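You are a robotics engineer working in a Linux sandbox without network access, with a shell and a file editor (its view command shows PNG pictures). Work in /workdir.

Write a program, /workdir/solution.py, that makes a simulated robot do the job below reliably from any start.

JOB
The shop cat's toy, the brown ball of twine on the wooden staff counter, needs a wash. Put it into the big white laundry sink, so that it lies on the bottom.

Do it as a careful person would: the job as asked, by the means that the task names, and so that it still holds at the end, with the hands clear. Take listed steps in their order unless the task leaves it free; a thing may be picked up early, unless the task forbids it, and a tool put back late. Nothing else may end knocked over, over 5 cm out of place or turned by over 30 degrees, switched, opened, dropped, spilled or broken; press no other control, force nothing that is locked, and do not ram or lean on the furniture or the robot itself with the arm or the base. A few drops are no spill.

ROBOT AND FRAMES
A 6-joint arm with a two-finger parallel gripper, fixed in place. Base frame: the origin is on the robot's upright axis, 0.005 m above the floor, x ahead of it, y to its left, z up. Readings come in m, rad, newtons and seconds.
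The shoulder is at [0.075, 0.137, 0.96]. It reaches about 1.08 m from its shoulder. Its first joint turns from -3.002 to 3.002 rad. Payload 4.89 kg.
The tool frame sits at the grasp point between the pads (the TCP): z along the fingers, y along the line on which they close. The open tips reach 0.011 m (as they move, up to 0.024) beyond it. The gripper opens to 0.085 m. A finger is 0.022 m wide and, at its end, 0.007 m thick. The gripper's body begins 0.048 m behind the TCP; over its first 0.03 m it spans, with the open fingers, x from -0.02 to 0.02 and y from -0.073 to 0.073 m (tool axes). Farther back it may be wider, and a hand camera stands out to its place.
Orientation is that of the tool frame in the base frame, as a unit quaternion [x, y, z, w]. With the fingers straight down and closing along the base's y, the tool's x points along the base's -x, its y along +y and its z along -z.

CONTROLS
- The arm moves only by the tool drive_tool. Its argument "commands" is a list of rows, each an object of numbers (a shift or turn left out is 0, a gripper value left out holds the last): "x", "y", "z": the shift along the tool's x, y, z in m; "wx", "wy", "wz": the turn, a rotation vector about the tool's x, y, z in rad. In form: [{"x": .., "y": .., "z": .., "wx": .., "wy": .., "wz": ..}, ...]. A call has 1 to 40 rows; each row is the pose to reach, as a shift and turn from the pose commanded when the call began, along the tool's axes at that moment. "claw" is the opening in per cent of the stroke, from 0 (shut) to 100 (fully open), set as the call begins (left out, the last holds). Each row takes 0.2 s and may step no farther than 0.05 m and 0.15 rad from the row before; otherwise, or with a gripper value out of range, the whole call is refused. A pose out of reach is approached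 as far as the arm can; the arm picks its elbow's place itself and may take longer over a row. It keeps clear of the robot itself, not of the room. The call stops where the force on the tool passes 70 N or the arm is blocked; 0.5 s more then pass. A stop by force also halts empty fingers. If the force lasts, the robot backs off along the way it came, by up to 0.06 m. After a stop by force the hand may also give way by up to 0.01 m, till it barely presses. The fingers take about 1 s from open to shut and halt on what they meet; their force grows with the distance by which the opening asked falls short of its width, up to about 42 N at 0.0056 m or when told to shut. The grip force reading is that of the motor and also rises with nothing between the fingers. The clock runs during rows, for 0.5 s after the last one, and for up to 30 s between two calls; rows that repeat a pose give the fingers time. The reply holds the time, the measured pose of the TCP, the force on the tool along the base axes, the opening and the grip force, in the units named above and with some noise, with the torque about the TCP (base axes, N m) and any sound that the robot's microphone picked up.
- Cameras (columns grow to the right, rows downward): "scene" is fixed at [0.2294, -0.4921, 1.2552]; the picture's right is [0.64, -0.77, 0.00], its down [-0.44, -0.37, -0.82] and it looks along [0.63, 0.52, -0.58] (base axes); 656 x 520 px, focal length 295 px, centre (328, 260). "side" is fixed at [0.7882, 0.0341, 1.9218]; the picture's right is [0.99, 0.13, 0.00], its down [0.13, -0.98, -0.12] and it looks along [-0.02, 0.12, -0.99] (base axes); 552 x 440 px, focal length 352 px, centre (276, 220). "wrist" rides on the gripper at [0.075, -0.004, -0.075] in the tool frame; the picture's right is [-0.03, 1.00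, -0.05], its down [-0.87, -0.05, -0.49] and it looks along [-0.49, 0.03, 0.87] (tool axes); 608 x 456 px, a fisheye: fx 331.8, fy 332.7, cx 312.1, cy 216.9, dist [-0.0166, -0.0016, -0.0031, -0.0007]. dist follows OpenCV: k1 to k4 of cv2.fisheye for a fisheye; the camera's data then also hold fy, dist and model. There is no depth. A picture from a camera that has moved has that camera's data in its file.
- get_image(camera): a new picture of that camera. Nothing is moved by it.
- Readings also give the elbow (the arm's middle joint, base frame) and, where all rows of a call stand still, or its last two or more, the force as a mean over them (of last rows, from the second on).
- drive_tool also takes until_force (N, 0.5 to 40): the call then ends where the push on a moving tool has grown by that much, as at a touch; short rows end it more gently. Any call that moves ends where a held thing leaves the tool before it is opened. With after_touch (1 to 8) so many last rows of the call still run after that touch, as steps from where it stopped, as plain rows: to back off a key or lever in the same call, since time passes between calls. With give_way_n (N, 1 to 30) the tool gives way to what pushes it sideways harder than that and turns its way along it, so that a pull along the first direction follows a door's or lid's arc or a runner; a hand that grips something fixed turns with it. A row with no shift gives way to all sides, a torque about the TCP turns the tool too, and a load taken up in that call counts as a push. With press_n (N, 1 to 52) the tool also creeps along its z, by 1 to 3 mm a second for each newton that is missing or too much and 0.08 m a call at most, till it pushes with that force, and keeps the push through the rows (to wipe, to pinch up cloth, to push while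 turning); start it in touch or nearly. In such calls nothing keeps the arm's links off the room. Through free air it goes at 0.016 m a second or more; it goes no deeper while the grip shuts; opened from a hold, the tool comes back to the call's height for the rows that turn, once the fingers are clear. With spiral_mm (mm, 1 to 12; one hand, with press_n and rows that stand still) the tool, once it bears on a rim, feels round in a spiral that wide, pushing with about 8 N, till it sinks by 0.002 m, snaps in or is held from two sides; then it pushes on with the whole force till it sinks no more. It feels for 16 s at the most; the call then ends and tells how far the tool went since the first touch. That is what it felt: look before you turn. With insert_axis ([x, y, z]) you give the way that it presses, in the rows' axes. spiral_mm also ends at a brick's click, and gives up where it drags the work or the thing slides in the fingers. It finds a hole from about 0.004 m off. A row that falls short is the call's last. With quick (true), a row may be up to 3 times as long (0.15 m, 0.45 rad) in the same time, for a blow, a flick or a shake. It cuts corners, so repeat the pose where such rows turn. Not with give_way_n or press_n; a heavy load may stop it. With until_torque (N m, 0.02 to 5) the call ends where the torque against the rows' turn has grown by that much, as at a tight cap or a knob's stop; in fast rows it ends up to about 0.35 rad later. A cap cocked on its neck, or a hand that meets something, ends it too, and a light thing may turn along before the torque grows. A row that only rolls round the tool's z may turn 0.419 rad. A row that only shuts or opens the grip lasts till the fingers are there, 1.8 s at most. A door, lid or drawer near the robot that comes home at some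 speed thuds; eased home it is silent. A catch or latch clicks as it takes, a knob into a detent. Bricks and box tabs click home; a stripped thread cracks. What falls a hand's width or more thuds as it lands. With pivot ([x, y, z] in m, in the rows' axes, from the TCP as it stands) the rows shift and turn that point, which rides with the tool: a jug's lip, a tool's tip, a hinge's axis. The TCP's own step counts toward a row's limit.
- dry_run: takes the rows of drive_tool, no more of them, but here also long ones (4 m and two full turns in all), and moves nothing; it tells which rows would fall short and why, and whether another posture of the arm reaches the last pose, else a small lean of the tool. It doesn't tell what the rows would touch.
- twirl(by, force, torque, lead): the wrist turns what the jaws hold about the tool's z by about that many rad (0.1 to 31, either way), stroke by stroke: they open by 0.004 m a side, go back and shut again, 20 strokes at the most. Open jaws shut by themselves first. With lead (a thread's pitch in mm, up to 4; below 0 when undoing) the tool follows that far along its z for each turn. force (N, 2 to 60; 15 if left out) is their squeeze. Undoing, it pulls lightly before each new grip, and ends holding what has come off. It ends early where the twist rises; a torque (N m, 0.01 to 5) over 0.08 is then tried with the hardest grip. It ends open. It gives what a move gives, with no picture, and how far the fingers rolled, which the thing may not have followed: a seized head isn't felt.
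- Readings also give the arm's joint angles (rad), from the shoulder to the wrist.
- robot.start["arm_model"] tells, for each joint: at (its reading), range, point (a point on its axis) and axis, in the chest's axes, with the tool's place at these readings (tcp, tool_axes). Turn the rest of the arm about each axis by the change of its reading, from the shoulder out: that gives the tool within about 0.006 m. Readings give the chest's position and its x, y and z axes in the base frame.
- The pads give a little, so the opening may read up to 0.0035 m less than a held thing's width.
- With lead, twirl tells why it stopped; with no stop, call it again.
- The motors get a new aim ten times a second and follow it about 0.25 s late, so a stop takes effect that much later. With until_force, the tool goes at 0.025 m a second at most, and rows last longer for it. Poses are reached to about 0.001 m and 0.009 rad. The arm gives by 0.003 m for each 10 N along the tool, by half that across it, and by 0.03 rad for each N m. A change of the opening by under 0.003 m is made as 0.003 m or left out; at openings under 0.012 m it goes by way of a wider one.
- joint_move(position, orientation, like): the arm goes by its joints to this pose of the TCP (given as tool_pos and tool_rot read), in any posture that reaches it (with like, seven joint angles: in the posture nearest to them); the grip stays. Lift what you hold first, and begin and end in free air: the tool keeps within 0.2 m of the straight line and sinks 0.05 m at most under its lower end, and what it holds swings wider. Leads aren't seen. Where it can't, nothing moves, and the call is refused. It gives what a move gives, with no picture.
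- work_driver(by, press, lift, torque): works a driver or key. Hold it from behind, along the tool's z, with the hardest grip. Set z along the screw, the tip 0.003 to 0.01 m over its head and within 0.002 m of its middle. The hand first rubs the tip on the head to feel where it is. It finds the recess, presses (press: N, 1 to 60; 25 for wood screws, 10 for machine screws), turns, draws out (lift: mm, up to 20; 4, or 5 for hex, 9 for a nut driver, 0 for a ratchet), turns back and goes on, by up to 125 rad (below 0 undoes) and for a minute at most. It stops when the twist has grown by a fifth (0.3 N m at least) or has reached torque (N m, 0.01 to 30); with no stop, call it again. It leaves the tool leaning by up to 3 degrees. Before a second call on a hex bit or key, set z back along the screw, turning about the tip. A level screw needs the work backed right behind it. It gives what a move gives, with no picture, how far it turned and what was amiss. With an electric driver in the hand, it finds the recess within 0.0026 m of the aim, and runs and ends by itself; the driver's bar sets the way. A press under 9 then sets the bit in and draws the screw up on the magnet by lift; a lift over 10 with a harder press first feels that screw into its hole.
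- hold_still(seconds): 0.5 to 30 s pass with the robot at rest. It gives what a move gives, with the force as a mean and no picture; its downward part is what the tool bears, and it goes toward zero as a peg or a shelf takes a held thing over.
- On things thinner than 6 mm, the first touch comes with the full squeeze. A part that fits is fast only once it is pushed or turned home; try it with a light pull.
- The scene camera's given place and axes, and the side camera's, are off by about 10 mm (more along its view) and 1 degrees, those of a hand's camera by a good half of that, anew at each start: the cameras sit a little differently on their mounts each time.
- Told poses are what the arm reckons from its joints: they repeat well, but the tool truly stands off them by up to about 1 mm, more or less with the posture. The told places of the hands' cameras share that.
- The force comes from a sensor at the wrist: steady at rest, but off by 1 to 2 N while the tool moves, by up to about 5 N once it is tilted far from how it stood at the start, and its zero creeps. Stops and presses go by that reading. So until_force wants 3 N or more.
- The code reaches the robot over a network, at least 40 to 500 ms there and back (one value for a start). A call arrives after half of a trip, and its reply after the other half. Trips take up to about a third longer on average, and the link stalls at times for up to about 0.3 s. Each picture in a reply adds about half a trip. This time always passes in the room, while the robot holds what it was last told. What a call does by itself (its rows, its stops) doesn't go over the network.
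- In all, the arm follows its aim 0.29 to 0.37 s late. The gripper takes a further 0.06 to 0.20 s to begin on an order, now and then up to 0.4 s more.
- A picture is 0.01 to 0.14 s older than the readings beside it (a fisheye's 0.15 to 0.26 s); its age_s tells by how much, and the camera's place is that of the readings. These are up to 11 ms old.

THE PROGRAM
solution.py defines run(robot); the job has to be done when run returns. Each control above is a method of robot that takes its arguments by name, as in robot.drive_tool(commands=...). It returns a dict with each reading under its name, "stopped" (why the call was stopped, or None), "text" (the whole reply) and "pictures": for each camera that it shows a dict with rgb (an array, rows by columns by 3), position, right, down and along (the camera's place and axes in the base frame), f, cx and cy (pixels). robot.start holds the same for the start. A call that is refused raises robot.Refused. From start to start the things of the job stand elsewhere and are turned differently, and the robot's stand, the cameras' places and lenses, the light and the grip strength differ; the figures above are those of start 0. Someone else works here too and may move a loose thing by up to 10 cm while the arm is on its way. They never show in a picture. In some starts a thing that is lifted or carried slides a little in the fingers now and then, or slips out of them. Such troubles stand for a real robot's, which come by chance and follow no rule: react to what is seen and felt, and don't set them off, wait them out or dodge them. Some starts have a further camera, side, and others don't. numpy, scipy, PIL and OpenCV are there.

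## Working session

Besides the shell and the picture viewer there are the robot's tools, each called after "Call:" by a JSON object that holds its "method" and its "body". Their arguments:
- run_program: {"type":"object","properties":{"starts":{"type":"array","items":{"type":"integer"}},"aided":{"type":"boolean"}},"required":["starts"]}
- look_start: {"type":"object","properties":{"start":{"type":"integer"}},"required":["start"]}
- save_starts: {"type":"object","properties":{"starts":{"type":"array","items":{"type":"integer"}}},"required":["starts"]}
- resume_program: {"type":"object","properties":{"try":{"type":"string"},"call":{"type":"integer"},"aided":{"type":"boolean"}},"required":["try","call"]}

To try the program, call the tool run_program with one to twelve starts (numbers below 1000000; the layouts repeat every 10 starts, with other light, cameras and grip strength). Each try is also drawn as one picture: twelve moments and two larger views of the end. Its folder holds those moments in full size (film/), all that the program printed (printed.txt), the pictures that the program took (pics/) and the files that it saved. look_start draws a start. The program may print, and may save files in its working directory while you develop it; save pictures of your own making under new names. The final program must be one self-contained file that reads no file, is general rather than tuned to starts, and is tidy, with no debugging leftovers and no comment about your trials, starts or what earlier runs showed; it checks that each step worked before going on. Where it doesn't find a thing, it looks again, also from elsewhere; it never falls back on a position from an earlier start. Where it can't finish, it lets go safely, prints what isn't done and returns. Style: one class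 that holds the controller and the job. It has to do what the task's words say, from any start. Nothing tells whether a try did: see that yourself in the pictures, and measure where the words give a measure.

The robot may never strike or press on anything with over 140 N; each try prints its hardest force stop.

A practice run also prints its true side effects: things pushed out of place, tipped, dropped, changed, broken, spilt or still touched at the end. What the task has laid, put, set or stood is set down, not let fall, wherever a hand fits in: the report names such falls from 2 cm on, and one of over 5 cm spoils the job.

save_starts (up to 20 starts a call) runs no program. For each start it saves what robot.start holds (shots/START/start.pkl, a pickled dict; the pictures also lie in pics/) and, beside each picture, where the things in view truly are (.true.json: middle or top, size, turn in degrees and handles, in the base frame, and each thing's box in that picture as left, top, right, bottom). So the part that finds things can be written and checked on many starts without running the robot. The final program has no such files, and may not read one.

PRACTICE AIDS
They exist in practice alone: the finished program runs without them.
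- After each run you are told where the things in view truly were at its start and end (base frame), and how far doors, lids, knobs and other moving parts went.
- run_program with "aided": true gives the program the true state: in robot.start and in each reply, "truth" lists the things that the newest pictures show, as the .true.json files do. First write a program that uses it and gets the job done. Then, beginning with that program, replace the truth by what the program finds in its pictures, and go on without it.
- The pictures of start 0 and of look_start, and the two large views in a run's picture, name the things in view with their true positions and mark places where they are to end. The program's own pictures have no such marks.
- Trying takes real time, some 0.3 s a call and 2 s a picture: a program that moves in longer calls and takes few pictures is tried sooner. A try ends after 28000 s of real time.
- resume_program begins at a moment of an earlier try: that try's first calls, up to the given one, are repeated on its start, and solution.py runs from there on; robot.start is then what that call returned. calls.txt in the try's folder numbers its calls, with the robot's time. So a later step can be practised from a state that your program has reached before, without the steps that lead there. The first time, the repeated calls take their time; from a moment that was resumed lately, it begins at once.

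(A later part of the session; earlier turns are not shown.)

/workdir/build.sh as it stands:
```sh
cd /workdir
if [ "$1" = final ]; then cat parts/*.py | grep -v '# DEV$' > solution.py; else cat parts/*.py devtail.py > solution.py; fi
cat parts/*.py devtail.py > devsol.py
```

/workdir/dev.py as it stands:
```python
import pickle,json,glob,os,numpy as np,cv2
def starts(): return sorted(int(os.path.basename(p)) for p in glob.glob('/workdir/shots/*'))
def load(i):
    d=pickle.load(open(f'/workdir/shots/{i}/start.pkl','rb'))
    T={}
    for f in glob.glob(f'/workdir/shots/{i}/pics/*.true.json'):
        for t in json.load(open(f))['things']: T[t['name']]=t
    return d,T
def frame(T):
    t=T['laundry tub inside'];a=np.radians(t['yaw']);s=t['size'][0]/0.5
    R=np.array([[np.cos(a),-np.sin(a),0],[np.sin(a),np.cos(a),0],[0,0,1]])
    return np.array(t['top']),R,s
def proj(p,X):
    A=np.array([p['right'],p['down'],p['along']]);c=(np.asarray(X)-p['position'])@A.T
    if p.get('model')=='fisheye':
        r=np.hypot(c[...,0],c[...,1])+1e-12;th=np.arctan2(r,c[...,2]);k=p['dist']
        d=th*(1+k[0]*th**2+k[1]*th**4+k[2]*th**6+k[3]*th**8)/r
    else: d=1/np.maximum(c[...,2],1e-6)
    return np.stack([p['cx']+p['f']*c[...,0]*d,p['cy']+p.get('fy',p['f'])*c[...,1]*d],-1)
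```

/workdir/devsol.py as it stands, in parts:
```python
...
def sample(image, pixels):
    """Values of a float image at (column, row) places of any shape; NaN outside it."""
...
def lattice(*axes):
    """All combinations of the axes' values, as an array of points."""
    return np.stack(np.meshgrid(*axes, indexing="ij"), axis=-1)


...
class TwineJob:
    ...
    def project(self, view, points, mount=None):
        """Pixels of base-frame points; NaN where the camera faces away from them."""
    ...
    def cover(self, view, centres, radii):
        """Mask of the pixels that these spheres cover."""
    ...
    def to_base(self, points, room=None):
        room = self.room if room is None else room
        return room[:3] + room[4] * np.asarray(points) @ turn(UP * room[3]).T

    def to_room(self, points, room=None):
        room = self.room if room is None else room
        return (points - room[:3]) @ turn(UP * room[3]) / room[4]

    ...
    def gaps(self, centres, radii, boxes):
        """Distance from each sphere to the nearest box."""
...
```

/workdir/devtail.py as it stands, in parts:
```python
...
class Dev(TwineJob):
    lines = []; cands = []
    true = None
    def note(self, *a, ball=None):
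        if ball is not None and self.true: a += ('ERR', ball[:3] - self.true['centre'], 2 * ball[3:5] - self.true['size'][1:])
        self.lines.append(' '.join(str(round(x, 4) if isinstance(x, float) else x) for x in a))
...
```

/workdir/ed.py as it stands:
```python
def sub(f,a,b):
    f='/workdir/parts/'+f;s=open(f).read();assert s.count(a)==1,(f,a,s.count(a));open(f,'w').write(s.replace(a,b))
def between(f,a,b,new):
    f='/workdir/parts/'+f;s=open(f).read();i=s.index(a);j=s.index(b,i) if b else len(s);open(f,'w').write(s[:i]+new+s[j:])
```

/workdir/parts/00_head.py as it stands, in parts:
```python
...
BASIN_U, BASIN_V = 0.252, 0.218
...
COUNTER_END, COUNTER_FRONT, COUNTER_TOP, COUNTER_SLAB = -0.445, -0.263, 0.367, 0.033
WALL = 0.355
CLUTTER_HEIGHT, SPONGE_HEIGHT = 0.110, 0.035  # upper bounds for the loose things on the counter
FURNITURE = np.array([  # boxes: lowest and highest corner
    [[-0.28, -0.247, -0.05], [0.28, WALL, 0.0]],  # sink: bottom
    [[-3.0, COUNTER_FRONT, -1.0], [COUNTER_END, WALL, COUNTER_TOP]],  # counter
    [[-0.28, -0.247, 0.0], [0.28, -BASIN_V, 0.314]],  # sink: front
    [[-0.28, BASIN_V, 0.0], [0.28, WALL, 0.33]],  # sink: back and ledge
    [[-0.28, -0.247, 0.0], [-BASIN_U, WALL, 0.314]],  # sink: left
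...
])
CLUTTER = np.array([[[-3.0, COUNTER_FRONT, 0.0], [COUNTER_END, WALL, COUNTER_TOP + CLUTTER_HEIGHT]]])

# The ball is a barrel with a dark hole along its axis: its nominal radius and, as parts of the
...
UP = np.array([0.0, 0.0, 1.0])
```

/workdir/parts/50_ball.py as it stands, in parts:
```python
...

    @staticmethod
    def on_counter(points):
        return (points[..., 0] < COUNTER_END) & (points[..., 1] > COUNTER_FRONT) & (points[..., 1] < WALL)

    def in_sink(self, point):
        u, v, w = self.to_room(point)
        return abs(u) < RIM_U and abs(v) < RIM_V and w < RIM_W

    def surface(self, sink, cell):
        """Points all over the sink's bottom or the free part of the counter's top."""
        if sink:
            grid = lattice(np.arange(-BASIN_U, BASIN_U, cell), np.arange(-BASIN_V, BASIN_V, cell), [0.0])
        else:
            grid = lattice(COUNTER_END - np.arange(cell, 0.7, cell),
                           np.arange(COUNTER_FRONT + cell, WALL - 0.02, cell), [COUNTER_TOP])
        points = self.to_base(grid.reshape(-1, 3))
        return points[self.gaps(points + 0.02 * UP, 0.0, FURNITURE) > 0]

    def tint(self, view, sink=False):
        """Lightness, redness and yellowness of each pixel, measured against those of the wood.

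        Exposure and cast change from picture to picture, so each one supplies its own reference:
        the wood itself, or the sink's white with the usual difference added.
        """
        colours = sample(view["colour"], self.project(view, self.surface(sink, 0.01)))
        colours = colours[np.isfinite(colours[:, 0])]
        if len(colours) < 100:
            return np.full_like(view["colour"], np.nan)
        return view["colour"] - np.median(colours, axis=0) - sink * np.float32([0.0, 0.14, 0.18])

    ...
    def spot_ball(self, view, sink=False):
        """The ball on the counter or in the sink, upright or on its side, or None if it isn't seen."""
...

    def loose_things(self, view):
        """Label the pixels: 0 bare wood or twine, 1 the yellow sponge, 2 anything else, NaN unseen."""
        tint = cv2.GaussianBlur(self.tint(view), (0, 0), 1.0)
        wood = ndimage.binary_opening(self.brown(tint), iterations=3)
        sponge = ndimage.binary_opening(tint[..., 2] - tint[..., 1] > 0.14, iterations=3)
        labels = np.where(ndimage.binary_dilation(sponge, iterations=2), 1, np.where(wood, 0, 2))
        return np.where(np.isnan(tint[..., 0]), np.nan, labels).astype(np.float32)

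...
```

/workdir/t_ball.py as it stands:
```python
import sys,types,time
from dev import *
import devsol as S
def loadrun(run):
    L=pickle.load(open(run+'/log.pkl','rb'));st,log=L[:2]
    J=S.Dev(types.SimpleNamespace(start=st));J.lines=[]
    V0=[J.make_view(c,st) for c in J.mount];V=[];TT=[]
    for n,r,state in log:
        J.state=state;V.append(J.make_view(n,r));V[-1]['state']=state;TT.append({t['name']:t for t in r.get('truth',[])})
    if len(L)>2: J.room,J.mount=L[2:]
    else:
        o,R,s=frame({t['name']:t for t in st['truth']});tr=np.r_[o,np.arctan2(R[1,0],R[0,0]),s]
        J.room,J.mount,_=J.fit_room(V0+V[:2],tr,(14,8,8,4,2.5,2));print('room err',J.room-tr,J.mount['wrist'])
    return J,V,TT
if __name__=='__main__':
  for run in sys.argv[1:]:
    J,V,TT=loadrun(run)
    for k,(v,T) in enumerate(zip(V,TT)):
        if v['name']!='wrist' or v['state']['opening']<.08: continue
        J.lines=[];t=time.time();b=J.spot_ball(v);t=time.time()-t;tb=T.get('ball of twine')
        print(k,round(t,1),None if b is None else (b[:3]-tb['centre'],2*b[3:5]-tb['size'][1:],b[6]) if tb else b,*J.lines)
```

```bash
cd /workdir && python -c "import matplotlib" ; python - <<'E'
from t_ball import *
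J,V,TT=loadrun('runs/005_start17');print(TT[2])
E
cat > t_sc.py <<'E'
from t_ball import *
out=[]
def hull(J,v,t,grow=0):
    c=np.array(t['centre']);r=min(t['size'][:2])/2+grow;h=t['size'][2]/2
    if 'sponge' in t['name']: r=.055+grow
    a=np.linspace(0,6.28,24);P=np.vstack([c+np.c_[r*np.cos(a),r*np.sin(a),0*a+z] for z in (-h,h)]);p=J.project(v,P);p=p[np.isfinite(p[:,0])]
    m=np.zeros(v['light'].shape,np.uint8)
    if len(p)>3: cv2.fillConvexPoly(m,cv2.convexHull(p.astype(np.int32)),1)
    return m>0
if __name__=='__main__':
  for s in [10,11,12,13,14,15,16,17,18,19,3,8]:
    J,V,TT=loadrun(f'runs/005_start{s}');v=V[1];T=TT[1];t=cv2.GaussianBlur(J.tint(v),(0,0),1.0)
    P=J.to_base(S.lattice(np.arange(-.86,-.46,.001),np.arange(-.25,.3,.001),[S.COUNTER_TOP]).reshape(-1,3));p=J.project(v,P)
    ob=sum(hull(J,v,x,.012+.025*('mug' in n)) for n,x in T.items() if n.split()[0] in('ball','sponge') or 'mug' in n or 'sponge' in n)
    w=S.sample(t,p)[S.sample(ob.astype(np.float32),p)==0];m=t[sum(hull(J,v,x,-.012) for n,x in T.items() if 'mug' in n)>0]
    im=np.zeros((300,600,3),np.uint8)
    for ch,d in ((1,w),(2,m)):
        d=d[np.isfinite(d[:,0])]
        H=np.hstack([np.histogram2d(-d[:,2],d[:,1],300,[[-.15,.3],[-.15,.1]])[0],np.histogram2d(-d[:,0],d[:,1],300,[[-.5,1],[-.15,.1]])[0]])
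        H=cv2.GaussianBlur(H/len(d)*5e4,(0,0),1);im[...,ch]=np.clip(np.log1p(H)*90,0,255)
    for x in (180,480):cv2.line(im,(x,0),(x,300),(255,100,0));cv2.line(im,(x-36,0),(x-36,300),(155,50,0))
    cv2.line(im,(0,100),(600,100),(255,100,0));cv2.line(im,(0,140),(300,140),(155,50,0));cv2.putText(im,str(s),(5,20),0,.7,(255,255,255));im[-1]=im[:,-1]=255;out.append(im)
  cv2.imwrite('v/m.png',np.vstack([np.hstack(out[i:i+3]) for i in range(0,12,3)]))
E
python t_sc.py
```

```text
{'ball of twine': {'name': 'ball of twine', 'centre': [0.955, -0.19, 0.915], 'size': [0.062, 0.062, 0.05], 'yaw': 57.0, 'tilt': 0, 'foot_top_z': [0.89, 0.94]}, 'laundry tub inside': {'name': 'laundry tub inside', 'top': [0.479, -0.589, 0.531], 'size': [0.489, 0.421], 'yaw': -140.0}, 'mug': {'name': 'mug', 'centre': [1.158, -0.273, 0.936], 'size': [0.112, 0.076, 0.092], 'yaw': -166.0, 'tilt': 0, 'foot_top_z': [0.89, 0.982], 'handles': [[1.107, -0.285, 0.944]]}, 'sponge': {'name': 'sponge', 'centre': [0.846, -0.121, 0.905], 'corners': [[0.861, -0.073, 0.906], [0.797, -0.127, 0.906], [0.832, -0.169, 0.906], [0.896, -0.115, 0.906]], 'top_z': 0.919}, 'kettle switch': {'name': 'kettle switch', 'centre': [1.218, -0.016, 0.927], 'handles': [[1.213, -0.014, 0.931]], 'moves': 'turns', 'axis': [-0.34, -0.94, 0.0], 'pivot': [1.253, -0.029, 0.927], 'now': 0.0, 'shut_open': [0.0, 14.0]}, 'kettle': {'name': 'kettle', 'centre': [1.296, -0.072, 1.0], 'size': [0.212, 0.151, 0.19], 'yaw': -140.0, 'tilt': 0, 'foot_top_z': [0.905, 1.095], 'handles': [[1.226, -0.131, 1.015]]}, 'kettle lid': {'name': 'kettle lid', 'centre': [1.317, -0.055, 1.098], 'handles': [[1.329, -0.045, 1.121]], 'moves': 'turns', 'axis': [0.64, -0.76, 0.0], 'pivot': [1.273, -0.091, 1.098], 'now': -0.0, 'shut_open': [0.0, 82.0]}}Traceback (most recent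 call last):
  File "<string>", line 1, in <module>
    import matplotlib
ModuleNotFoundError: No module named 'matplotlib'
Traceback (most recent call last):
  File "/workdir/t_sc.py", line 14, in <module>
    ob=sum(hull(J,v,x,.012+.025*('mug' in n)) for n,x in T.items() if n.split()[0] in('ball','sponge') or 'mug' in n or 'sponge' in n)
  File "/workdir/t_sc.py", line 14, in <genexpr>
    ob=sum(hull(J,v,x,.012+.025*('mug' in n)) for n,x in T.items() if n.split()[0] in('ball','sponge') or 'mug' in n or 'sponge' in n)
           ~~~~^^^^^^^^^^^^^^^^^^^^^^^^^^^^^^
  File "/workdir/t_sc.py", line 4, in hull
    c=np.array(t['centre']);r=min(t['size'][:2])/2+grow;h=t['size'][2]/2
                                  ~^^^^^^^^
KeyError: 'size'
```

View /workdir/v/m.png

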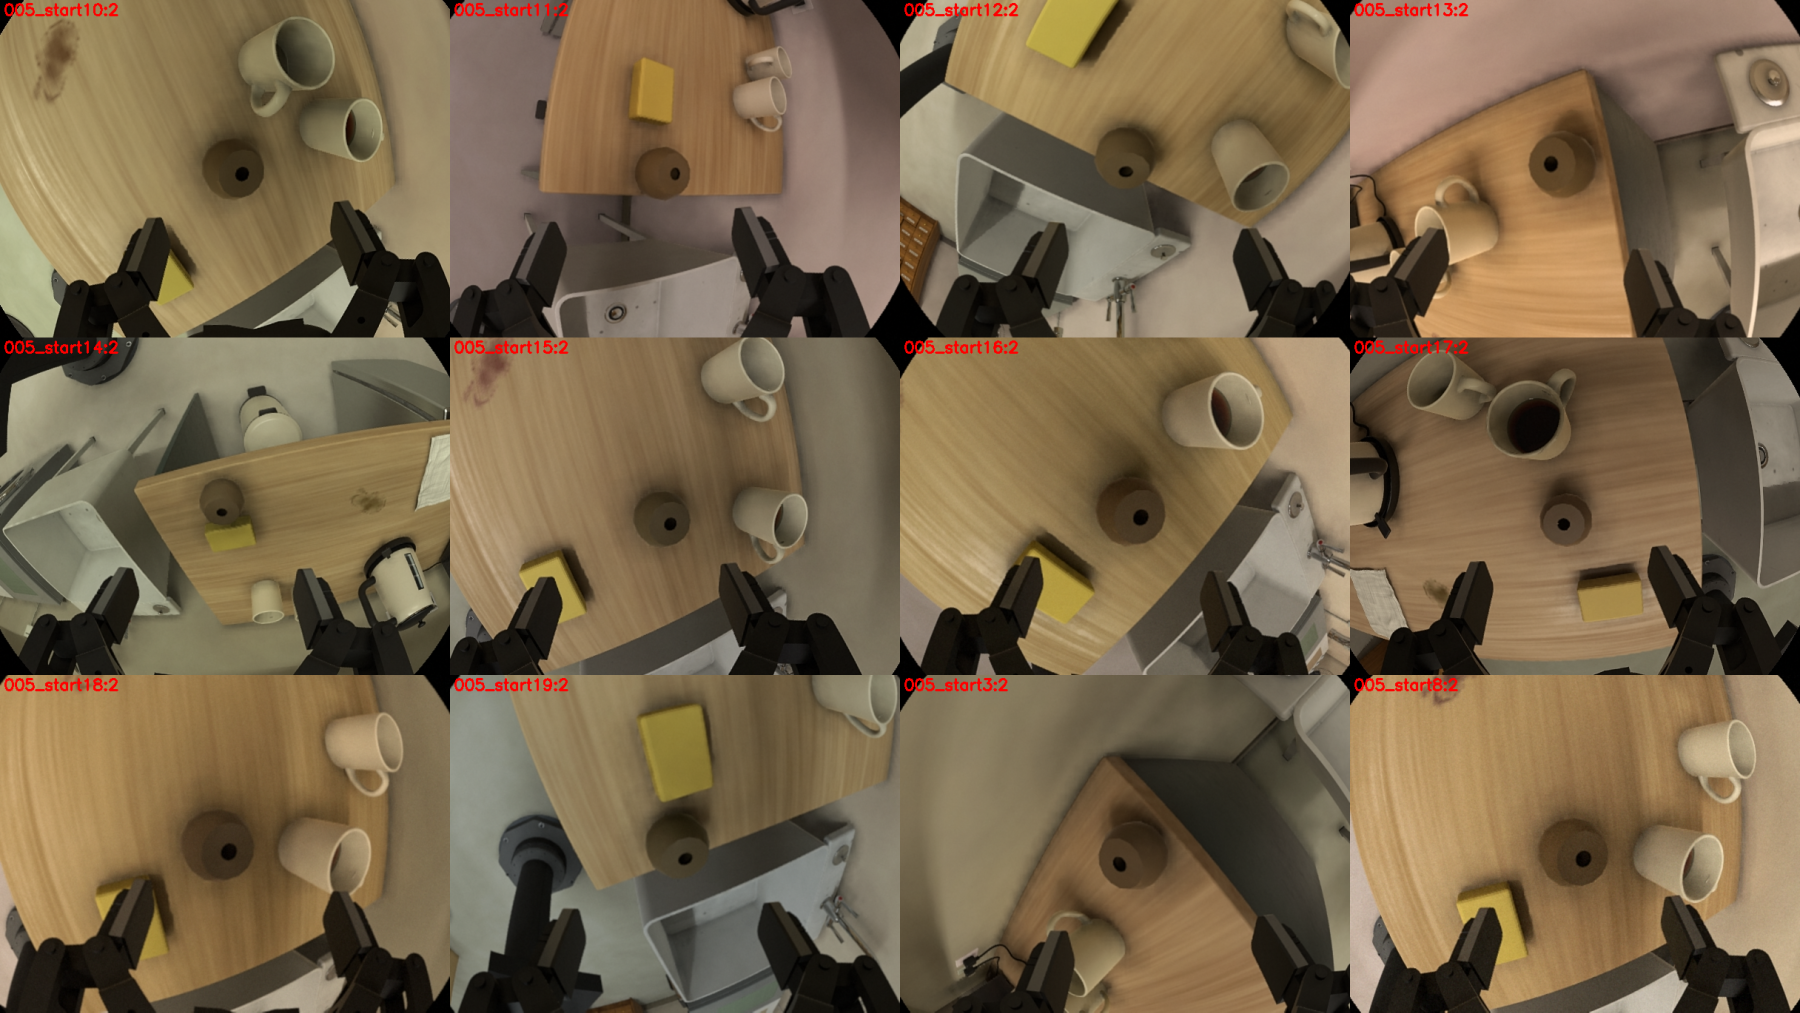

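```bash
cd /workdir && python - <<'E'
import pickle
L=pickle.load(open('runs/005_start17/log.pkl','rb'))
print([t['name'] for t in L[1][2][1]['truth']]);print([t for t in L[1][2][1]['truth'] if 'mug' in t['name']])
E
python - <<'E'
import sys;sys.path.insert(0,'/workdir')
from dev import *
import json,glob
np.set_printoptions(precision=3,suppress=True)
for i in starts():
    d,T=load(i);o,R,s=frame(T);M={}
    for f in glob.glob(f'/workdir/shots/{i}/pics/*.true.json'):
        for t in json.load(open(f))['things']:
            if 'mug' in t['name']: M[tuple(t['centre'])]=t
    print(i,round(s,3),'ball',((np.array(T['ball of twine']['centre'])-o)@R/s)[:2],*[(((np.array(t['centre'])-o)@R/s)[:2],np.array(t['size'])/s) for t in M.values()])
E
```

```text
['ball of twine', 'laundry tub inside', 'mug', 'sponge', 'mug', 'kettle switch', 'kettle', 'kettle lid']
[{'name': 'mug', 'centre': [1.036, -0.287, 0.936], 'size': [0.112, 0.076, 0.092], 'yaw': -97.0, 'tilt': 0, 'foot_top_z': [0.89, 0.982], 'handles': [[1.03, -0.339, 0.944]]}, {'name': 'mug', 'centre': [1.158, -0.273, 0.936], 'size': [0.112, 0.076, 0.092], 'yaw': -166.0, 'tilt': 0, 'foot_top_z': [0.89, 0.982], 'handles': [[1.107, -0.285, 0.944]]}]
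0 0.952 ball [-0.676  0.017]
1 1.076 ball [-0.478 -0.105]
2 0.95 ball [-0.484  0.006]
3 1.038 ball [-0.486  0.238]
4 0.938 ball [-0.604 -0.216]
5 0.934 ball [-0.635  0.041]
6 1.074 ball [-0.584 -0.001]
7 0.978 ball [-0.635  0.   ]
8 1.08 ball [-0.66  -0.024]
9 0.978 ball [-0.494 -0.151]
10 0.952 ball [-0.676  0.017]
11 1.076 ball [-0.478 -0.105]
12 0.95 ball [-0.484  0.006]
13 1.038 ball [-0.486  0.238]
14 0.938 ball [-0.605 -0.215]
15 0.934 ball [-0.635  0.041]
16 1.074 ball [-0.584 -0.001]
17 0.978 ball [-0.635  0.   ]
18 1.08 ball [-0.66  -0.024]
19 0.978 ball [-0.494 -0.151]
120 0.952 ball [-0.676  0.017]
231 1.076 ball [-0.478 -0.105]
342 0.95 ball [-0.484  0.006]
453 1.038 ball [-0.486  0.238]
564 0.938 ball [-0.605 -0.215]
675 0.934 ball [-0.635  0.041]
786 1.074 ball [-0.585 -0.002]
897 0.978 ball [-0.635  0.   ]
908 1.08 ball [-0.66  -0.024]
1019 0.978 ball [-0.494 -0.151]
50020 0.952 ball [-0.676  0.017]
60021 1.076 ball [-0.479 -0.106]
70022 0.95 ball [-0.484  0.006]
80023 1.038 ball [-0.486  0.238]
90024 0.938 ball [-0.605 -0.215]
100025 0.934 ball [-0.635  0.041]
200026 1.074 ball [-0.585 -0.002]
300027 0.978 ball [-0.635  0.   ]
400028 1.08 ball [-0.66  -0.024]
999999 0.978 ball [-0.494 -0.151]
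```

```bash
cd /workdir && python - <<'E'
s=open('t_ball.py').read()
s=s.replace("TT.append({t['name']:t for t in r.get('truth',[])})","TT.append(things(r))")
s=s.replace("def loadrun","""def things(r):
    T={}
    for i,t in enumerate(r.get('truth',[])):
        t=dict(t)
        if t['name']=='mug':
            a=np.radians(t['yaw']);d=np.subtract(t['handles'][0],t['centre'])*[1,1,0];d/=np.linalg.norm(d);t['dir']=d;t['centre']=t['centre']-d*(t['size'][0]-t['size'][1])/2;t['name']+=str(i)
        if t['name']=='sponge': t['size']=[.1,.1,.03]
        T[t['name']]=t
    return T
def loadrun""")
open('t_ball.py','w').write(s)
from t_ball import *
for s in range(10,20):
    J,V,TT=loadrun(f'runs/005_start{s}')
    print(s,round(J.room[4],3),[(J.to_room(t['centre'])[:2],t['size']) for n,t in TT[1].items() if 'mug' in n],TT[1]['ball of twine']['size'])
E
python t_sc.py
```

```text
10 0.957 [] [0.067, 0.067, 0.053]
11 1.079 [(array([-0.6464,  0.121 ]), [0.124, 0.083, 0.101])] [0.076, 0.076, 0.059]
12 0.955 [(array([-0.5717,  0.131 ]), [0.109, 0.074, 0.09])] [0.069, 0.069, 0.049]
13 1.041 [(array([-0.6455,  0.1811]), [0.119, 0.08, 0.098])] [0.07, 0.07, 0.053]
14 0.939 [(array([-0.6304,  0.1125]), [0.108, 0.073, 0.088])] [0.068, 0.068, 0.052]
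15 0.935 [(array([-0.5869,  0.1983]), [0.107, 0.072, 0.088])] [0.064, 0.064, 0.052]
16 1.076 [(array([-0.5982,  0.1321]), [0.123, 0.083, 0.101])] [0.075, 0.075, 0.058]
17 0.974 [(array([-0.6498,  0.1204]), [0.112, 0.076, 0.092])] [0.062, 0.062, 0.05]
18 1.085 [(array([-0.6226,  0.1009]), [0.124, 0.084, 0.102])] [0.076, 0.076, 0.061]
19 0.981 [(array([-0.6497,  0.1122]), [0.112, 0.076, 0.092])] [0.068, 0.068, 0.052]Traceback (most recent call last):
  File "/workdir/t_sc.py", line 18, in <module>
    d=d[np.isfinite(d[:,0])]
      ~^^^^^^^^^^^^^^^^^^^^^
IndexError: boolean index did not match indexed array along axis 1; size of axis is 456 but size of corresponding boolean axis is 608
```

View /workdir/v/m.png

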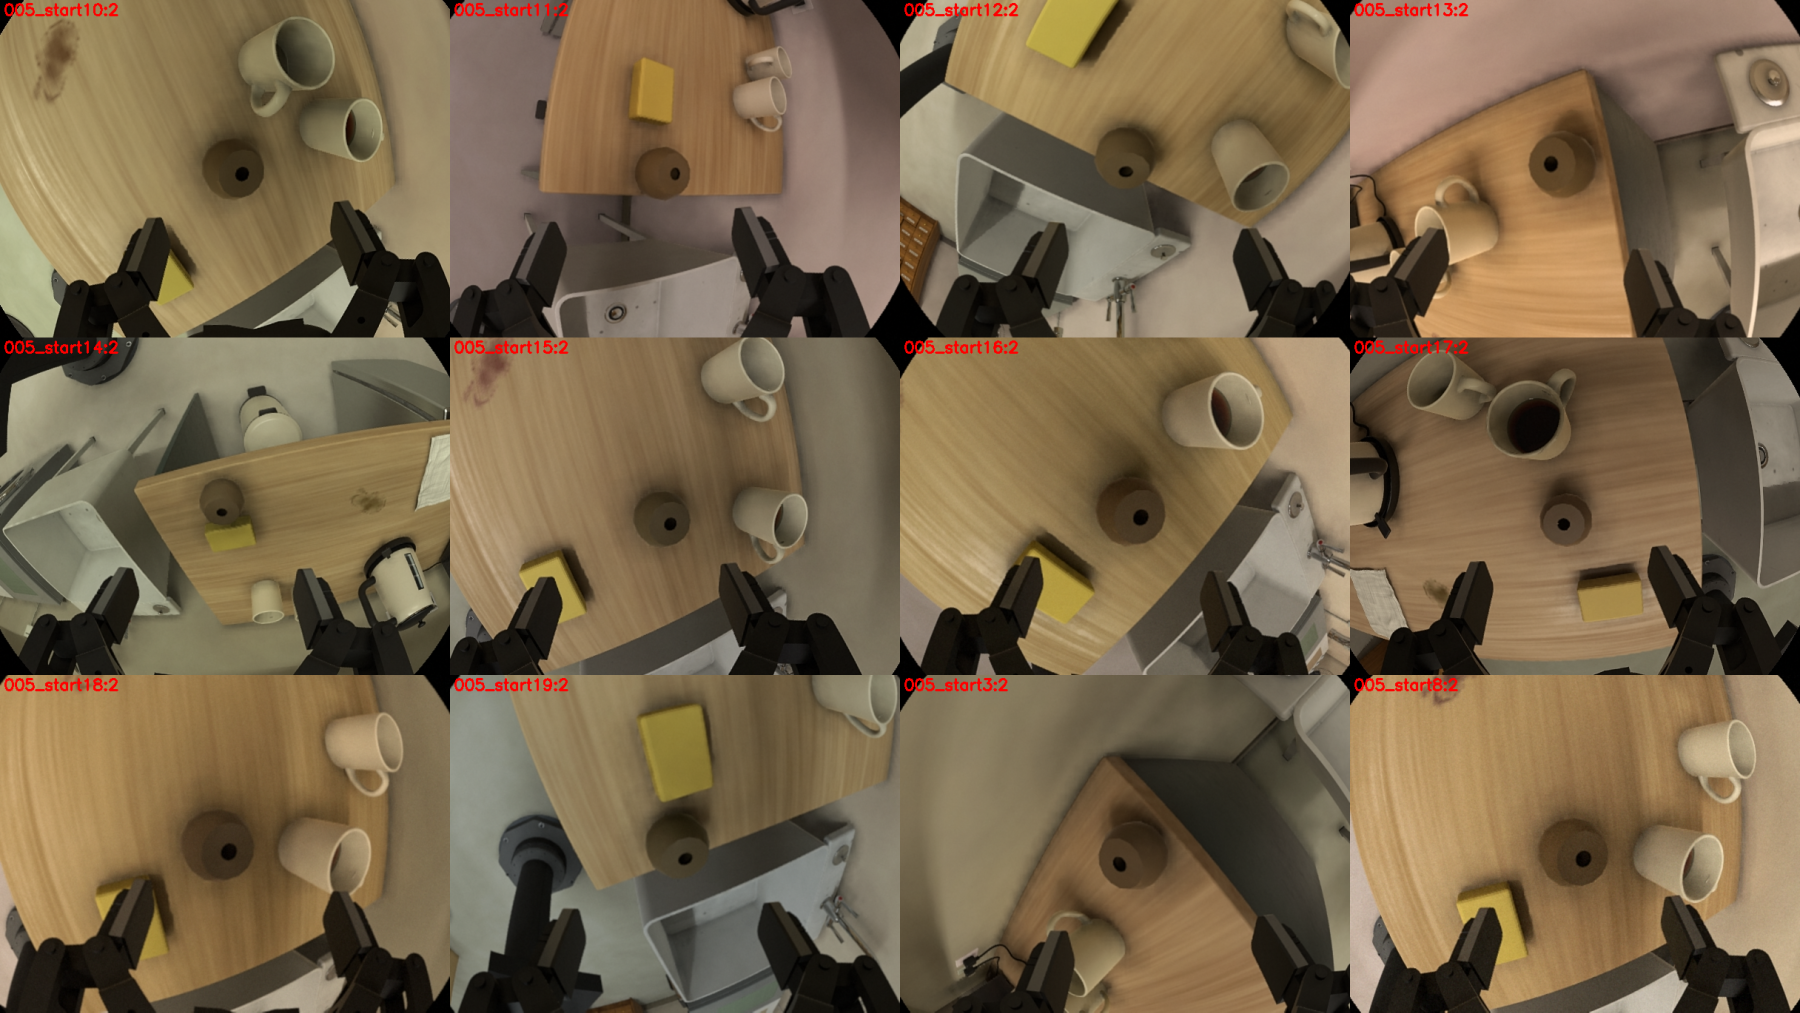

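```bash
cd /workdir && cat > t_mug.py <<'E'
from t_ball import *
from scipy import ndimage
def mugs(TT):
    M=[]
    for T in TT:
        for n,t in T.items():
            if 'mug' in n and all(np.linalg.norm(t['centre']-m['centre'])>.03 for m in M): M.append(t)
    return M
if __name__=='__main__':
  out=[]
  for run in [os.path.dirname(p) for p in sorted(glob.glob('runs/005*/log.pkl'))]:
    J,V,TT=loadrun(run);cell=.002
    g=S.lattice(np.arange(-.9,-.42,cell),np.arange(-.26,.36,cell),[S.COUNTER_TOP+.094])[:,:,0];P=J.to_base(g)
    ring=(abs(np.linalg.norm(S.lattice(*[np.arange(-22,23)*cell]*2),axis=-1)-.0368)<.0012).astype(np.float32);ring/=ring.sum()
    votes=0;seen=0;row=[];per=[]
    for v in V[1:4]:
        p=J.project(v,P);t=S.sample(J.tint(v),p);l=np.nan_to_num(S.sample(v['light'],p));ok=np.isfinite(t[...,0])
        r=np.clip(ndimage.white_tophat(l,5)/.1,0,1)*(t[...,1]+.3*t[...,2]<-.04)
        a=cv2.filter2D(r.astype(np.float32),-1,ring);b=cv2.filter2D(ok.astype(np.float32),-1,ring);votes=votes+a;seen=seen+b;row.append(r);per.append((a,b))
    sc=votes/np.maximum(seen,1.5);im=np.hstack([np.dstack(row),np.dstack([sc]*3)]);out.append((im*255).clip(0,255).astype(np.uint8))
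    M=np.array([J.to_room(m['centre'])[:2] for m in mugs(TT)]+[[9,9]]);s=sc.copy();res=[]
    for _ in range(3):
        i=np.unravel_index(s.argmax(),s.shape);res.append('%.2f err %.3f %s'%(s[i],np.linalg.norm(M-g[i][:2],axis=1).min(),np.round([a[i]/max(b[i],.01) for a,b in per],1)));s[np.linalg.norm(g-g[i],axis=-1)<.07]=0
    print(run,len(M)-1,res)
  cv2.imwrite('v/m.png',np.vstack([np.hstack(out[i:i+3]) for i in range(0,12,3)]))
E
rm v/m.png; python t_mug.py
```

```text
runs/005_start10 2 ['0.77 err 0.001 [0.7 0.7 0.9]', '0.73 err 0.003 [0.8 0.7 0.7]', '0.27 err 0.071 [0.2 0.2 0.4]']
runs/005_start11 1 ['0.65 err 0.005 [0.7 0.5 0.9]', '0.44 err 0.123 [0.7 0.3 0.3]', '0.31 err 0.254 [0.4 0.1 0.4]']
runs/005_start12 2 ['0.71 err 0.002 [0.8 0.8 0.5]', '0.57 err 0.003 [0.7 0.5 0.5]', '0.28 err 0.137 [0.4 0.  0. ]']
runs/005_start13 2 ['0.69 err 0.003 [0.7 0.6 0. ]', '0.63 err 0.001 [0.7 0.7 0.6]', '0.26 err 0.074 [0.3 0.4 0. ]']
runs/005_start14 2 ['0.71 err 0.002 [0.8 0.6 0.7]', '0.62 err 0.002 [0.8 0.5 0. ]', '0.27 err 0.153 [0.4 0.1 0. ]']
runs/005_start15 2 ['0.74 err 0.001 [0.8 0.7 0.8]', '0.70 err 0.001 [0.5 0.8 0.9]', '0.33 err 0.074 [0.5 0.3 0.2]']
runs/005_start16 2 ['0.69 err 0.002 [0.6 0.7 0.7]', '0.46 err 0.008 [0.7 0.  0. ]', '0.31 err 0.154 [0.5 0.  0. ]']
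runs/005_start17 2 ['0.73 err 0.002 [0.7 0.5 0.9]', '0.60 err 0.002 [0.7 0.6 0.6]', '0.30 err 0.181 [0.4 0.4 0.1]']
runs/005_start18 2 ['0.80 err 0.001 [0.8 0.8 0.8]', '0.76 err 0.004 [0.7 0.8 0. ]', '0.27 err 0.365 [0.  1.  0.1]']
runs/005_start19 1 ['0.69 err 0.004 [ 0.8  0.5 -0. ]', '0.34 err 0.193 [0.5 0.  0. ]', '0.23 err 0.075 [0.3 0.4 0. ]']
runs/005_start3 2 ['0.80 err 0.002 [0.8 0.6 0.9]', '0.61 err 0.001 [ 0.9  1.  -0. ]', '0.29 err 0.073 [0.1 0.3 0.5]']
runs/005_start8 2 ['0.64 err 0.005 [0.7 0.5 0.7]', '0.44 err 0.008 [0.6 0.6 0. ]', '0.22 err 0.077 [0.1 0.3 0.2]']
```

View /workdir/v/m.png

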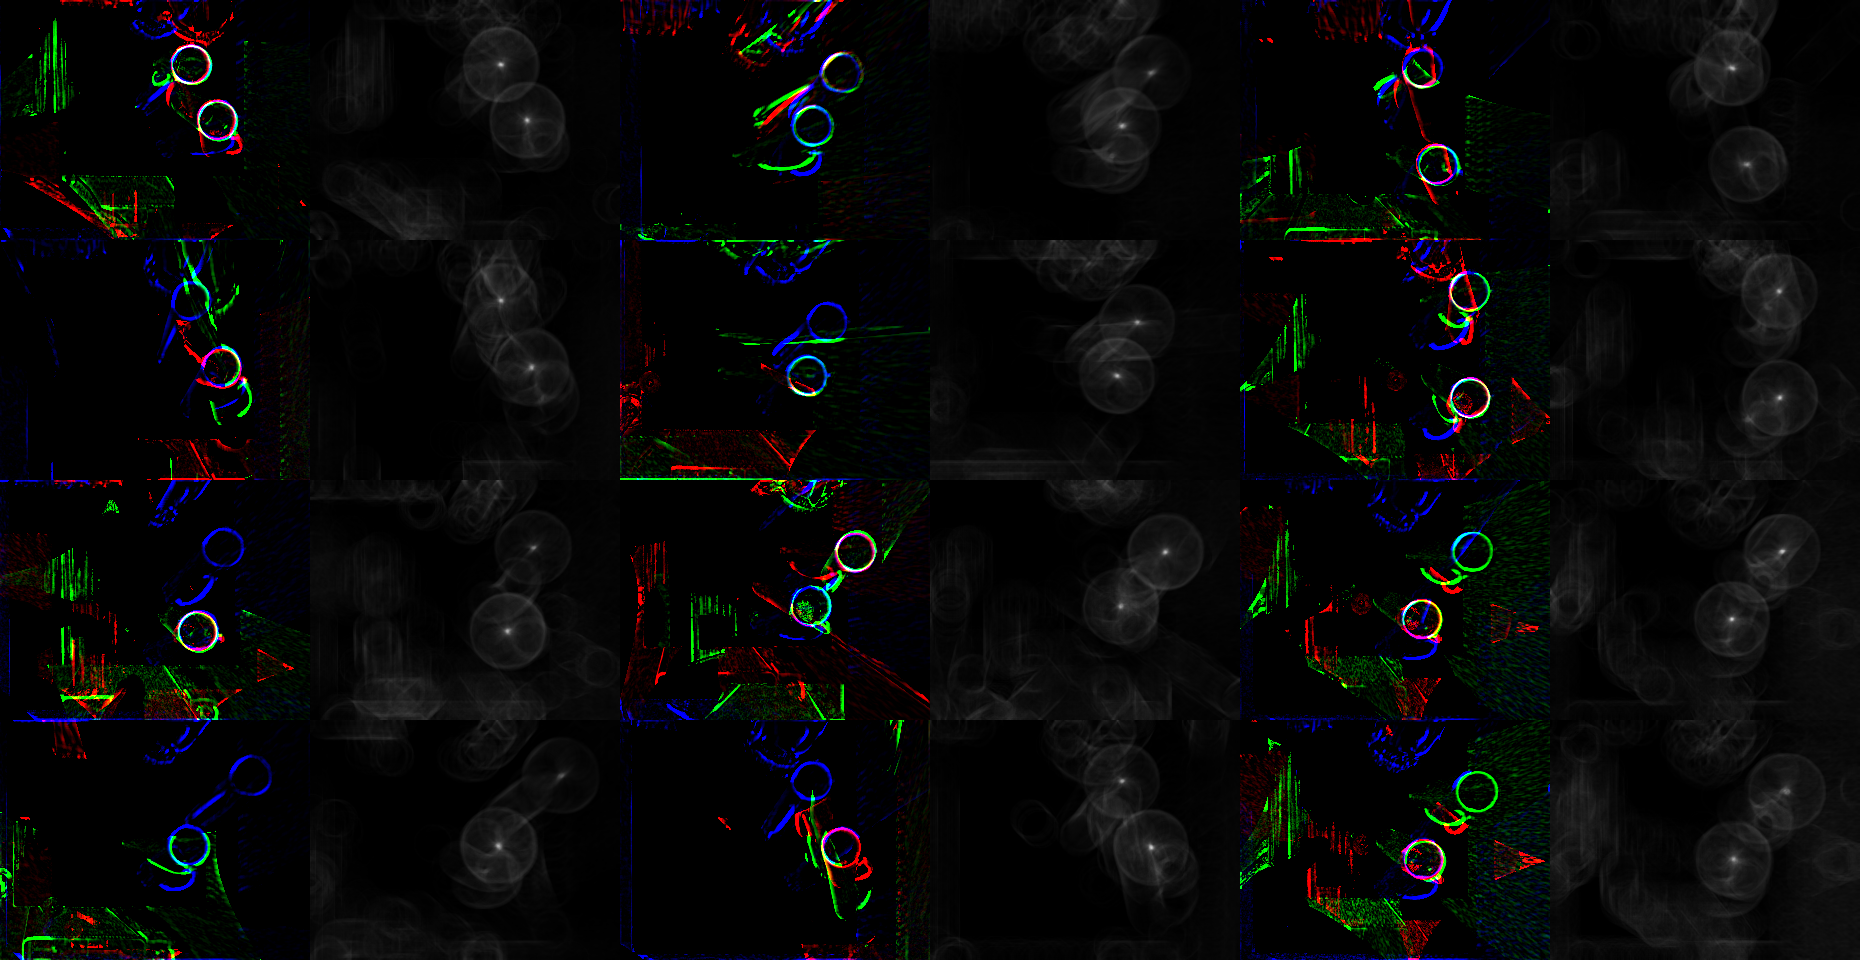

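```bash
cd /workdir && python - <<'E'
from ed import *
between('50_ball.py','    def loose_things',None,'''    def find_mugs(self, views, cell=0.002):
        """Where mugs stand: their rims show as thin bright rings at the same place in all views."""
        rims = self.counter_grid(cell, MUG_HEIGHT)
        off = np.abs(np.linalg.norm(lattice(*[np.arange(-25, 26) * cell] * 2), axis=-1) - MUG_RADIUS + cell)
        ring, flanks = (band / band.sum() for band in (off < 0.0012, (off > 0.005) & (off < 0.01)))
        votes, seen = 0.0, 0.0
        for view in views:
            light = sample(view["light"] + 0 * view["colour"][..., 0], self.project(view, rims))
            ridges = np.minimum(ndimage.white_tophat(np.nan_to_num(light), 5) / 0.1, 1)
            votes += cv2.dilate(cv2.filter2D(ridges, -1, ring - flanks, borderType=cv2.BORDER_CONSTANT), None)
            seen += cv2.filter2D(np.float32(np.isfinite(light)), -1, ring)
        score = cv2.blur(votes / np.maximum(seen, 0.8), (3, 3)) * (self.gaps(rims, MUG_RADIUS, FURNITURE) > -0.01)
        mugs = np.empty((0, 3))
        self.scores = []  # DEV
        while score.max() > self.MUGT:
            self.scores.append(score.max())  # DEV
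            rim = rims[np.unravel_index(score.argmax(), score.shape)]
            score[np.linalg.norm(rims - rim, axis=-1) < 1.8 * MUG_RADIUS] = 0
            mugs = np.vstack([mugs, rim - MUG_HEIGHT * self.room[4] * UP])
        return mugs

    def find_sponge(self, ball, views):
        """Points of the counter under the yellow sponge."""
        feet, tops = (self.counter_grid(0.005, height) for height in (0.0, SPONGE_HEIGHT))
        votes = 0.0
        for view in views:
            yellow = self.tint(view) @ np.float32([0, -1, 1]) - 0.14
            yellow[self.cover(view, ball[None, :3], 1.1 * ball[3])] = np.nan
            votes += np.nan_to_num(np.sign(sample(yellow, self.project(view, np.array([feet, tops]))).min(axis=0)))
        return feet[ndimage.binary_dilation(ndimage.binary_opening(votes > 0, iterations=2))]

    def outer_points(self, mugs, sponge, views):
        """Points all over the mugs and the sponge. A handle is assumed wherever no wood shows through."""
        spins = Rotation.from_rotvec(np.radians(np.arange(0, 360, 5))[:, None] * UP).as_matrix() * self.room[4]
        wall = np.linspace([MUG_RADIUS, 0, 0], [MUG_RADIUS, 0, MUG_HEIGHT], 16) @ spins
        angles = np.radians(np.arange(80, -90, -15))
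        bow = np.column_stack([np.cos(angles), 0 * angles, np.sin(angles)])
        core, back = ((HANDLE_MIDDLE + radius * bow) @ spins for radius in (HANDLE_RADIUS - 0.004, HANDLE_RADIUS))
        paleness = [np.clip(self.tint(view) @ np.float32([0, -1, -0.3]) / 0.06, 0, 1) for view in views]
        parts = [sponge + height * self.room[4] * UP for height in np.linspace(0, SPONGE_HEIGHT, 4)]
        for mug in mugs:
            pale = np.array([sample(image, self.project(view, mug + core)) for image, view in zip(paleness, views)])
            support = np.nan_to_num(pale, nan=1.0).min(axis=0)[:, :8].mean(axis=1)
            parts += [mug + wall, mug + back[ndimage.maximum_filter(support, 5, mode="wrap") >= 0.8 * support.max()]]
        return np.vstack([part.reshape(-1, 3) for part in parts])

    def newcomer(self, ball, known, view):
        """Whether this view shows a mug or the sponge close to the ball where none was known."""
        places = np.vstack([self.find_mugs([view]), self.find_sponge(ball, [view])])
        places = places[np.linalg.norm(places - ball[:3], axis=1) < 0.18]
        return bool(np.any(cKDTree(known).query(places)[0] > 0.02))
''')
between('50_ball.py','    @staticmethod\n    def on_counter','    def in_sink','')
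between('50_ball.py','    def surface','    def tint','''    def counter_grid(self, cell, height=0.0):
        return self.to_base(lattice(COUNTER_END - np.arange(-0.02, 0.7, cell), np.arange(COUNTER_FRONT, WALL, cell),
                                    [COUNTER_TOP + height])[:, :, 0])

    def surface(self, sink, cell):
        """Points all over the sink's bottom or the free part of the counter's top."""
        if sink:
            grid = self.to_base(lattice(np.arange(-BASIN_U, BASIN_U, cell), np.arange(-BASIN_V, BASIN_V, cell), [0.0]))
        else:
            grid = self.counter_grid(cell)
        return grid[self.gaps(grid + 0.02 * UP, 0.01, FURNITURE) > 0]

''')
sub('50_ball.py','np.arange(-0.02, 0.7, cell)','np.arange(0, 0.7, cell)')
sub('00_head.py','''CLUTTER_HEIGHT, SPONGE_HEIGHT = 0.110, 0.035  # upper bounds for the loose things on the counter
''','')
sub('00_head.py','''CLUTTER = np.array([[[-3.0, COUNTER_FRONT, 0.0], [COUNTER_END, WALL, COUNTER_TOP + CLUTTER_HEIGHT]]])
''','''
# The other loose things on the counter, and the box within which they may stand anywhere.
MUG_RADIUS, MUG_HEIGHT, SPONGE_HEIGHT = 0.039, 0.094, 0.03
HANDLE_MIDDLE, HANDLE_RADIUS = np.array([0.045, 0.0, 0.052]), 0.031
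CLUTTER = np.array([[[-3.0, COUNTER_FRONT, 0.0], [COUNTER_END, WALL, COUNTER_TOP + MUG_HEIGHT + 0.012]]])
''')
E
sed -i 's/    true = None/    true = None; MUGT = 0.15/' devtail.py; sh build.sh
cat > t_mug2.py <<'E'
from t_mug import *
from multiprocessing import Pool
def one(run):
    J,V,TT=loadrun(run);M=mugs(TT);J.MUGT=.3;F=J.find_mugs(V[1:4]);K=np.array([m['centre'] for m in M]+list(F));J.MUGT=.12;rows=[]
    for ks in [[k] for k in range(1,len(V))]+[[1,2,3]]:
        vs=[V[k] for k in ks];b=TT[ks[-1]].get('ball of twine')
        if b is None or J.in_sink(np.array(b['centre'])) or vs[0]['name']!='wrist':continue
        t=time.time();f=J.find_mugs(vs);t=time.time()-t
        for x,s in zip(f,J.scores): rows.append((run[5:],ks,len(ks),s,np.linalg.norm((K-x)[:,:2],axis=1).min(),np.linalg.norm(x-b['centre']),t))
    return rows
if __name__=='__main__':
    cv2.setNumThreads(1)
    R=sum(Pool(2).map(one,sys.argv[1:] or [os.path.dirname(p) for p in sorted(glob.glob('runs/00[3-9]*/log.pkl'))],1),[]);A=np.array([r[2:] for r in R])
    for n in (1,3):
        for name,m in (('true near',(A[:,2]<.015)&(A[:,3]<.2)),('true far',(A[:,2]<.015)&(A[:,3]>.2)),('false near',(A[:,2]>.015)&(A[:,3]<.2)),('false far',(A[:,2]>.015)&(A[:,3]>.2))):
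            m=m&(A[:,0]==n)
            if m.any():print(n,name,m.sum(),np.percentile(A[m,1],[0,5,20,50,95,100]),np.percentile(A[m,2],[50,100]),A[m,4].mean())
E
export OMP_NUM_THREADS=1 OPENBLAS_NUM_THREADS=1; python t_mug2.py
```

```text
room err [-0.0002 -0.0013 -0.0022  0.0045  0.0019] [ 0.0021  0.0053 -0.0005  0.0046 -0.0085 -0.0036]
room err [-0.001   0.0001 -0.004   0.0023  0.0033] [-0.0035 -0.0004 -0.0007  0.0051  0.0037  0.0057]
1 true near 156 [0.1331 0.3084 0.4818 0.6345 0.8734 0.9029] [0.002  0.0117] 0.13326708628581121
1 true far 70 [0.1563 0.2628 0.4302 0.652  0.8414 0.9124] [0.0026 0.0137] 0.12739861352103096
1 false near 978 [0.12   0.123  0.1337 0.1581 0.2459 0.3791] [0.1501 0.4573] 0.13278219109907716
1 false far 855 [0.12   0.1229 0.1322 0.1533 0.2285 0.3334] [0.2405 0.588 ] 0.13390736384698523
3 true near 15 [0.5302 0.5419 0.6008 0.7151 0.7953 0.8198] [0. 0.] 0.15940133730570474
3 true far 21 [0.4223 0.4447 0.5711 0.6652 0.763  0.8296] [0. 0.] 0.1568182423001244
3 false near 33 [0.1201 0.1209 0.126  0.1385 0.1893 0.2627] [0.0893 0.3282] 0.16160175294587106
3 false far 127 [0.1201 0.1216 0.1267 0.1428 0.1865 0.2523] [0.242 0.588] 0.1603536249145748
```

```bash
cd /workdir && python - <<'E'
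from ed import *
sub('50_ball.py','self.MUGT','0.27 + 0.18 / len(views)')
sub('50_ball.py','        self.scores = []  # DEV\n','')
sub('50_ball.py','            self.scores.append(score.max())  # DEV\n','')
E
sh build.sh; cat > t_nb.py <<'E'
from t_mug import *
out=[]
for run in sys.argv[1:] or [os.path.dirname(p) for p in sorted(glob.glob('runs/005*/log.pkl'))]:
    J,V,TT=loadrun(run);vs=V[1:4];b=J.spot_ball(V[3]);t=time.time();m=J.find_mugs(vs);s=J.find_sponge(b,vs);P=J.outer_points(m,s,vs);t=time.time()-t
    T=S.cKDTree(P);sp=[x['sponge'] for x in TT if 'sponge' in x]
    print(run,round(t,2),len(m),len(s),'handle gap',[round(T.query(x['handles'][0])[0],3) for x in mugs(TT)],'sponge',sp and T.query(sp[0]['corners'])[0],[J.newcomer(b,np.vstack([m,s,-S.UP]),v) for v in V[1:6]])
    v=V[2];im=v['rgb'].copy()
    for p in J.project(v,P):
        if np.isfinite(p[0]): cv2.circle(im,tuple(np.round(p).astype(int)),0,(0,0,255),-1)
    out.append(im)
out+=[0*im]*(-len(out)%3)
cv2.imwrite('v/m.png',np.vstack([np.hstack(out[i:i+3])[:380] for i in range(0,len(out),3)])[...,::-1])
E
rm -f v/m.png; python t_nb.py
```

```text
runs/005_start10 0.19 2 226 handle gap [0.005, 0.006] sponge [0.0093 0.0087 0.0054 0.0053] [False, False, False, False, False]
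runs/005_start11 0.19 2 223 handle gap [0.003] sponge [0.0065 0.0115 0.0105 0.0049] [False, False, False, False, False]
runs/005_start12 0.18 2 256 handle gap [0.007, 0.03] sponge [0.0049 0.007  0.0044 0.0051] [False, False, False, False, False]
runs/005_start13 0.18 2 257 handle gap [0.007, 0.004] sponge [0.0054 0.0065 0.0066 0.0023] [False, False, False, False, False]
runs/005_start14 0.18 2 251 handle gap [0.005, 0.005] sponge [0.0059 0.0058 0.0075 0.0071] [False, False, False, False, False]
runs/005_start15 0.19 2 237 handle gap [0.006, 0.003] sponge [0.0041 0.0091 0.0079 0.0062] [False, False, False, False, False]
runs/005_start16 0.18 2 261 handle gap [0.008, 0.004] sponge [0.0053 0.005  0.0057 0.0071] [False, False, False, False, False]
runs/005_start17 0.18 2 223 handle gap [0.006, 0.002] sponge [0.0099 0.0068 0.0074 0.0102] [False, False, False, False, False]
runs/005_start18 0.18 2 242 handle gap [0.006, 0.005] sponge [0.0054 0.0068 0.0082 0.0062] [False, False, False, False, False]
runs/005_start19 0.18 2 242 handle gap [0.007] sponge [0.0051 0.0062 0.0065 0.0065] [False, False, False, False, False]
runs/005_start3 0.18 2 255 handle gap [0.004, 0.004] sponge [0.0044 0.0066 0.0055 0.0064] [False, False, False, False, False]
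runs/005_start8 0.19 2 243 handle gap [0.009, 0.008] sponge [0.0058 0.0088 0.0034 0.008 ] [False, False, False, False, False]
```

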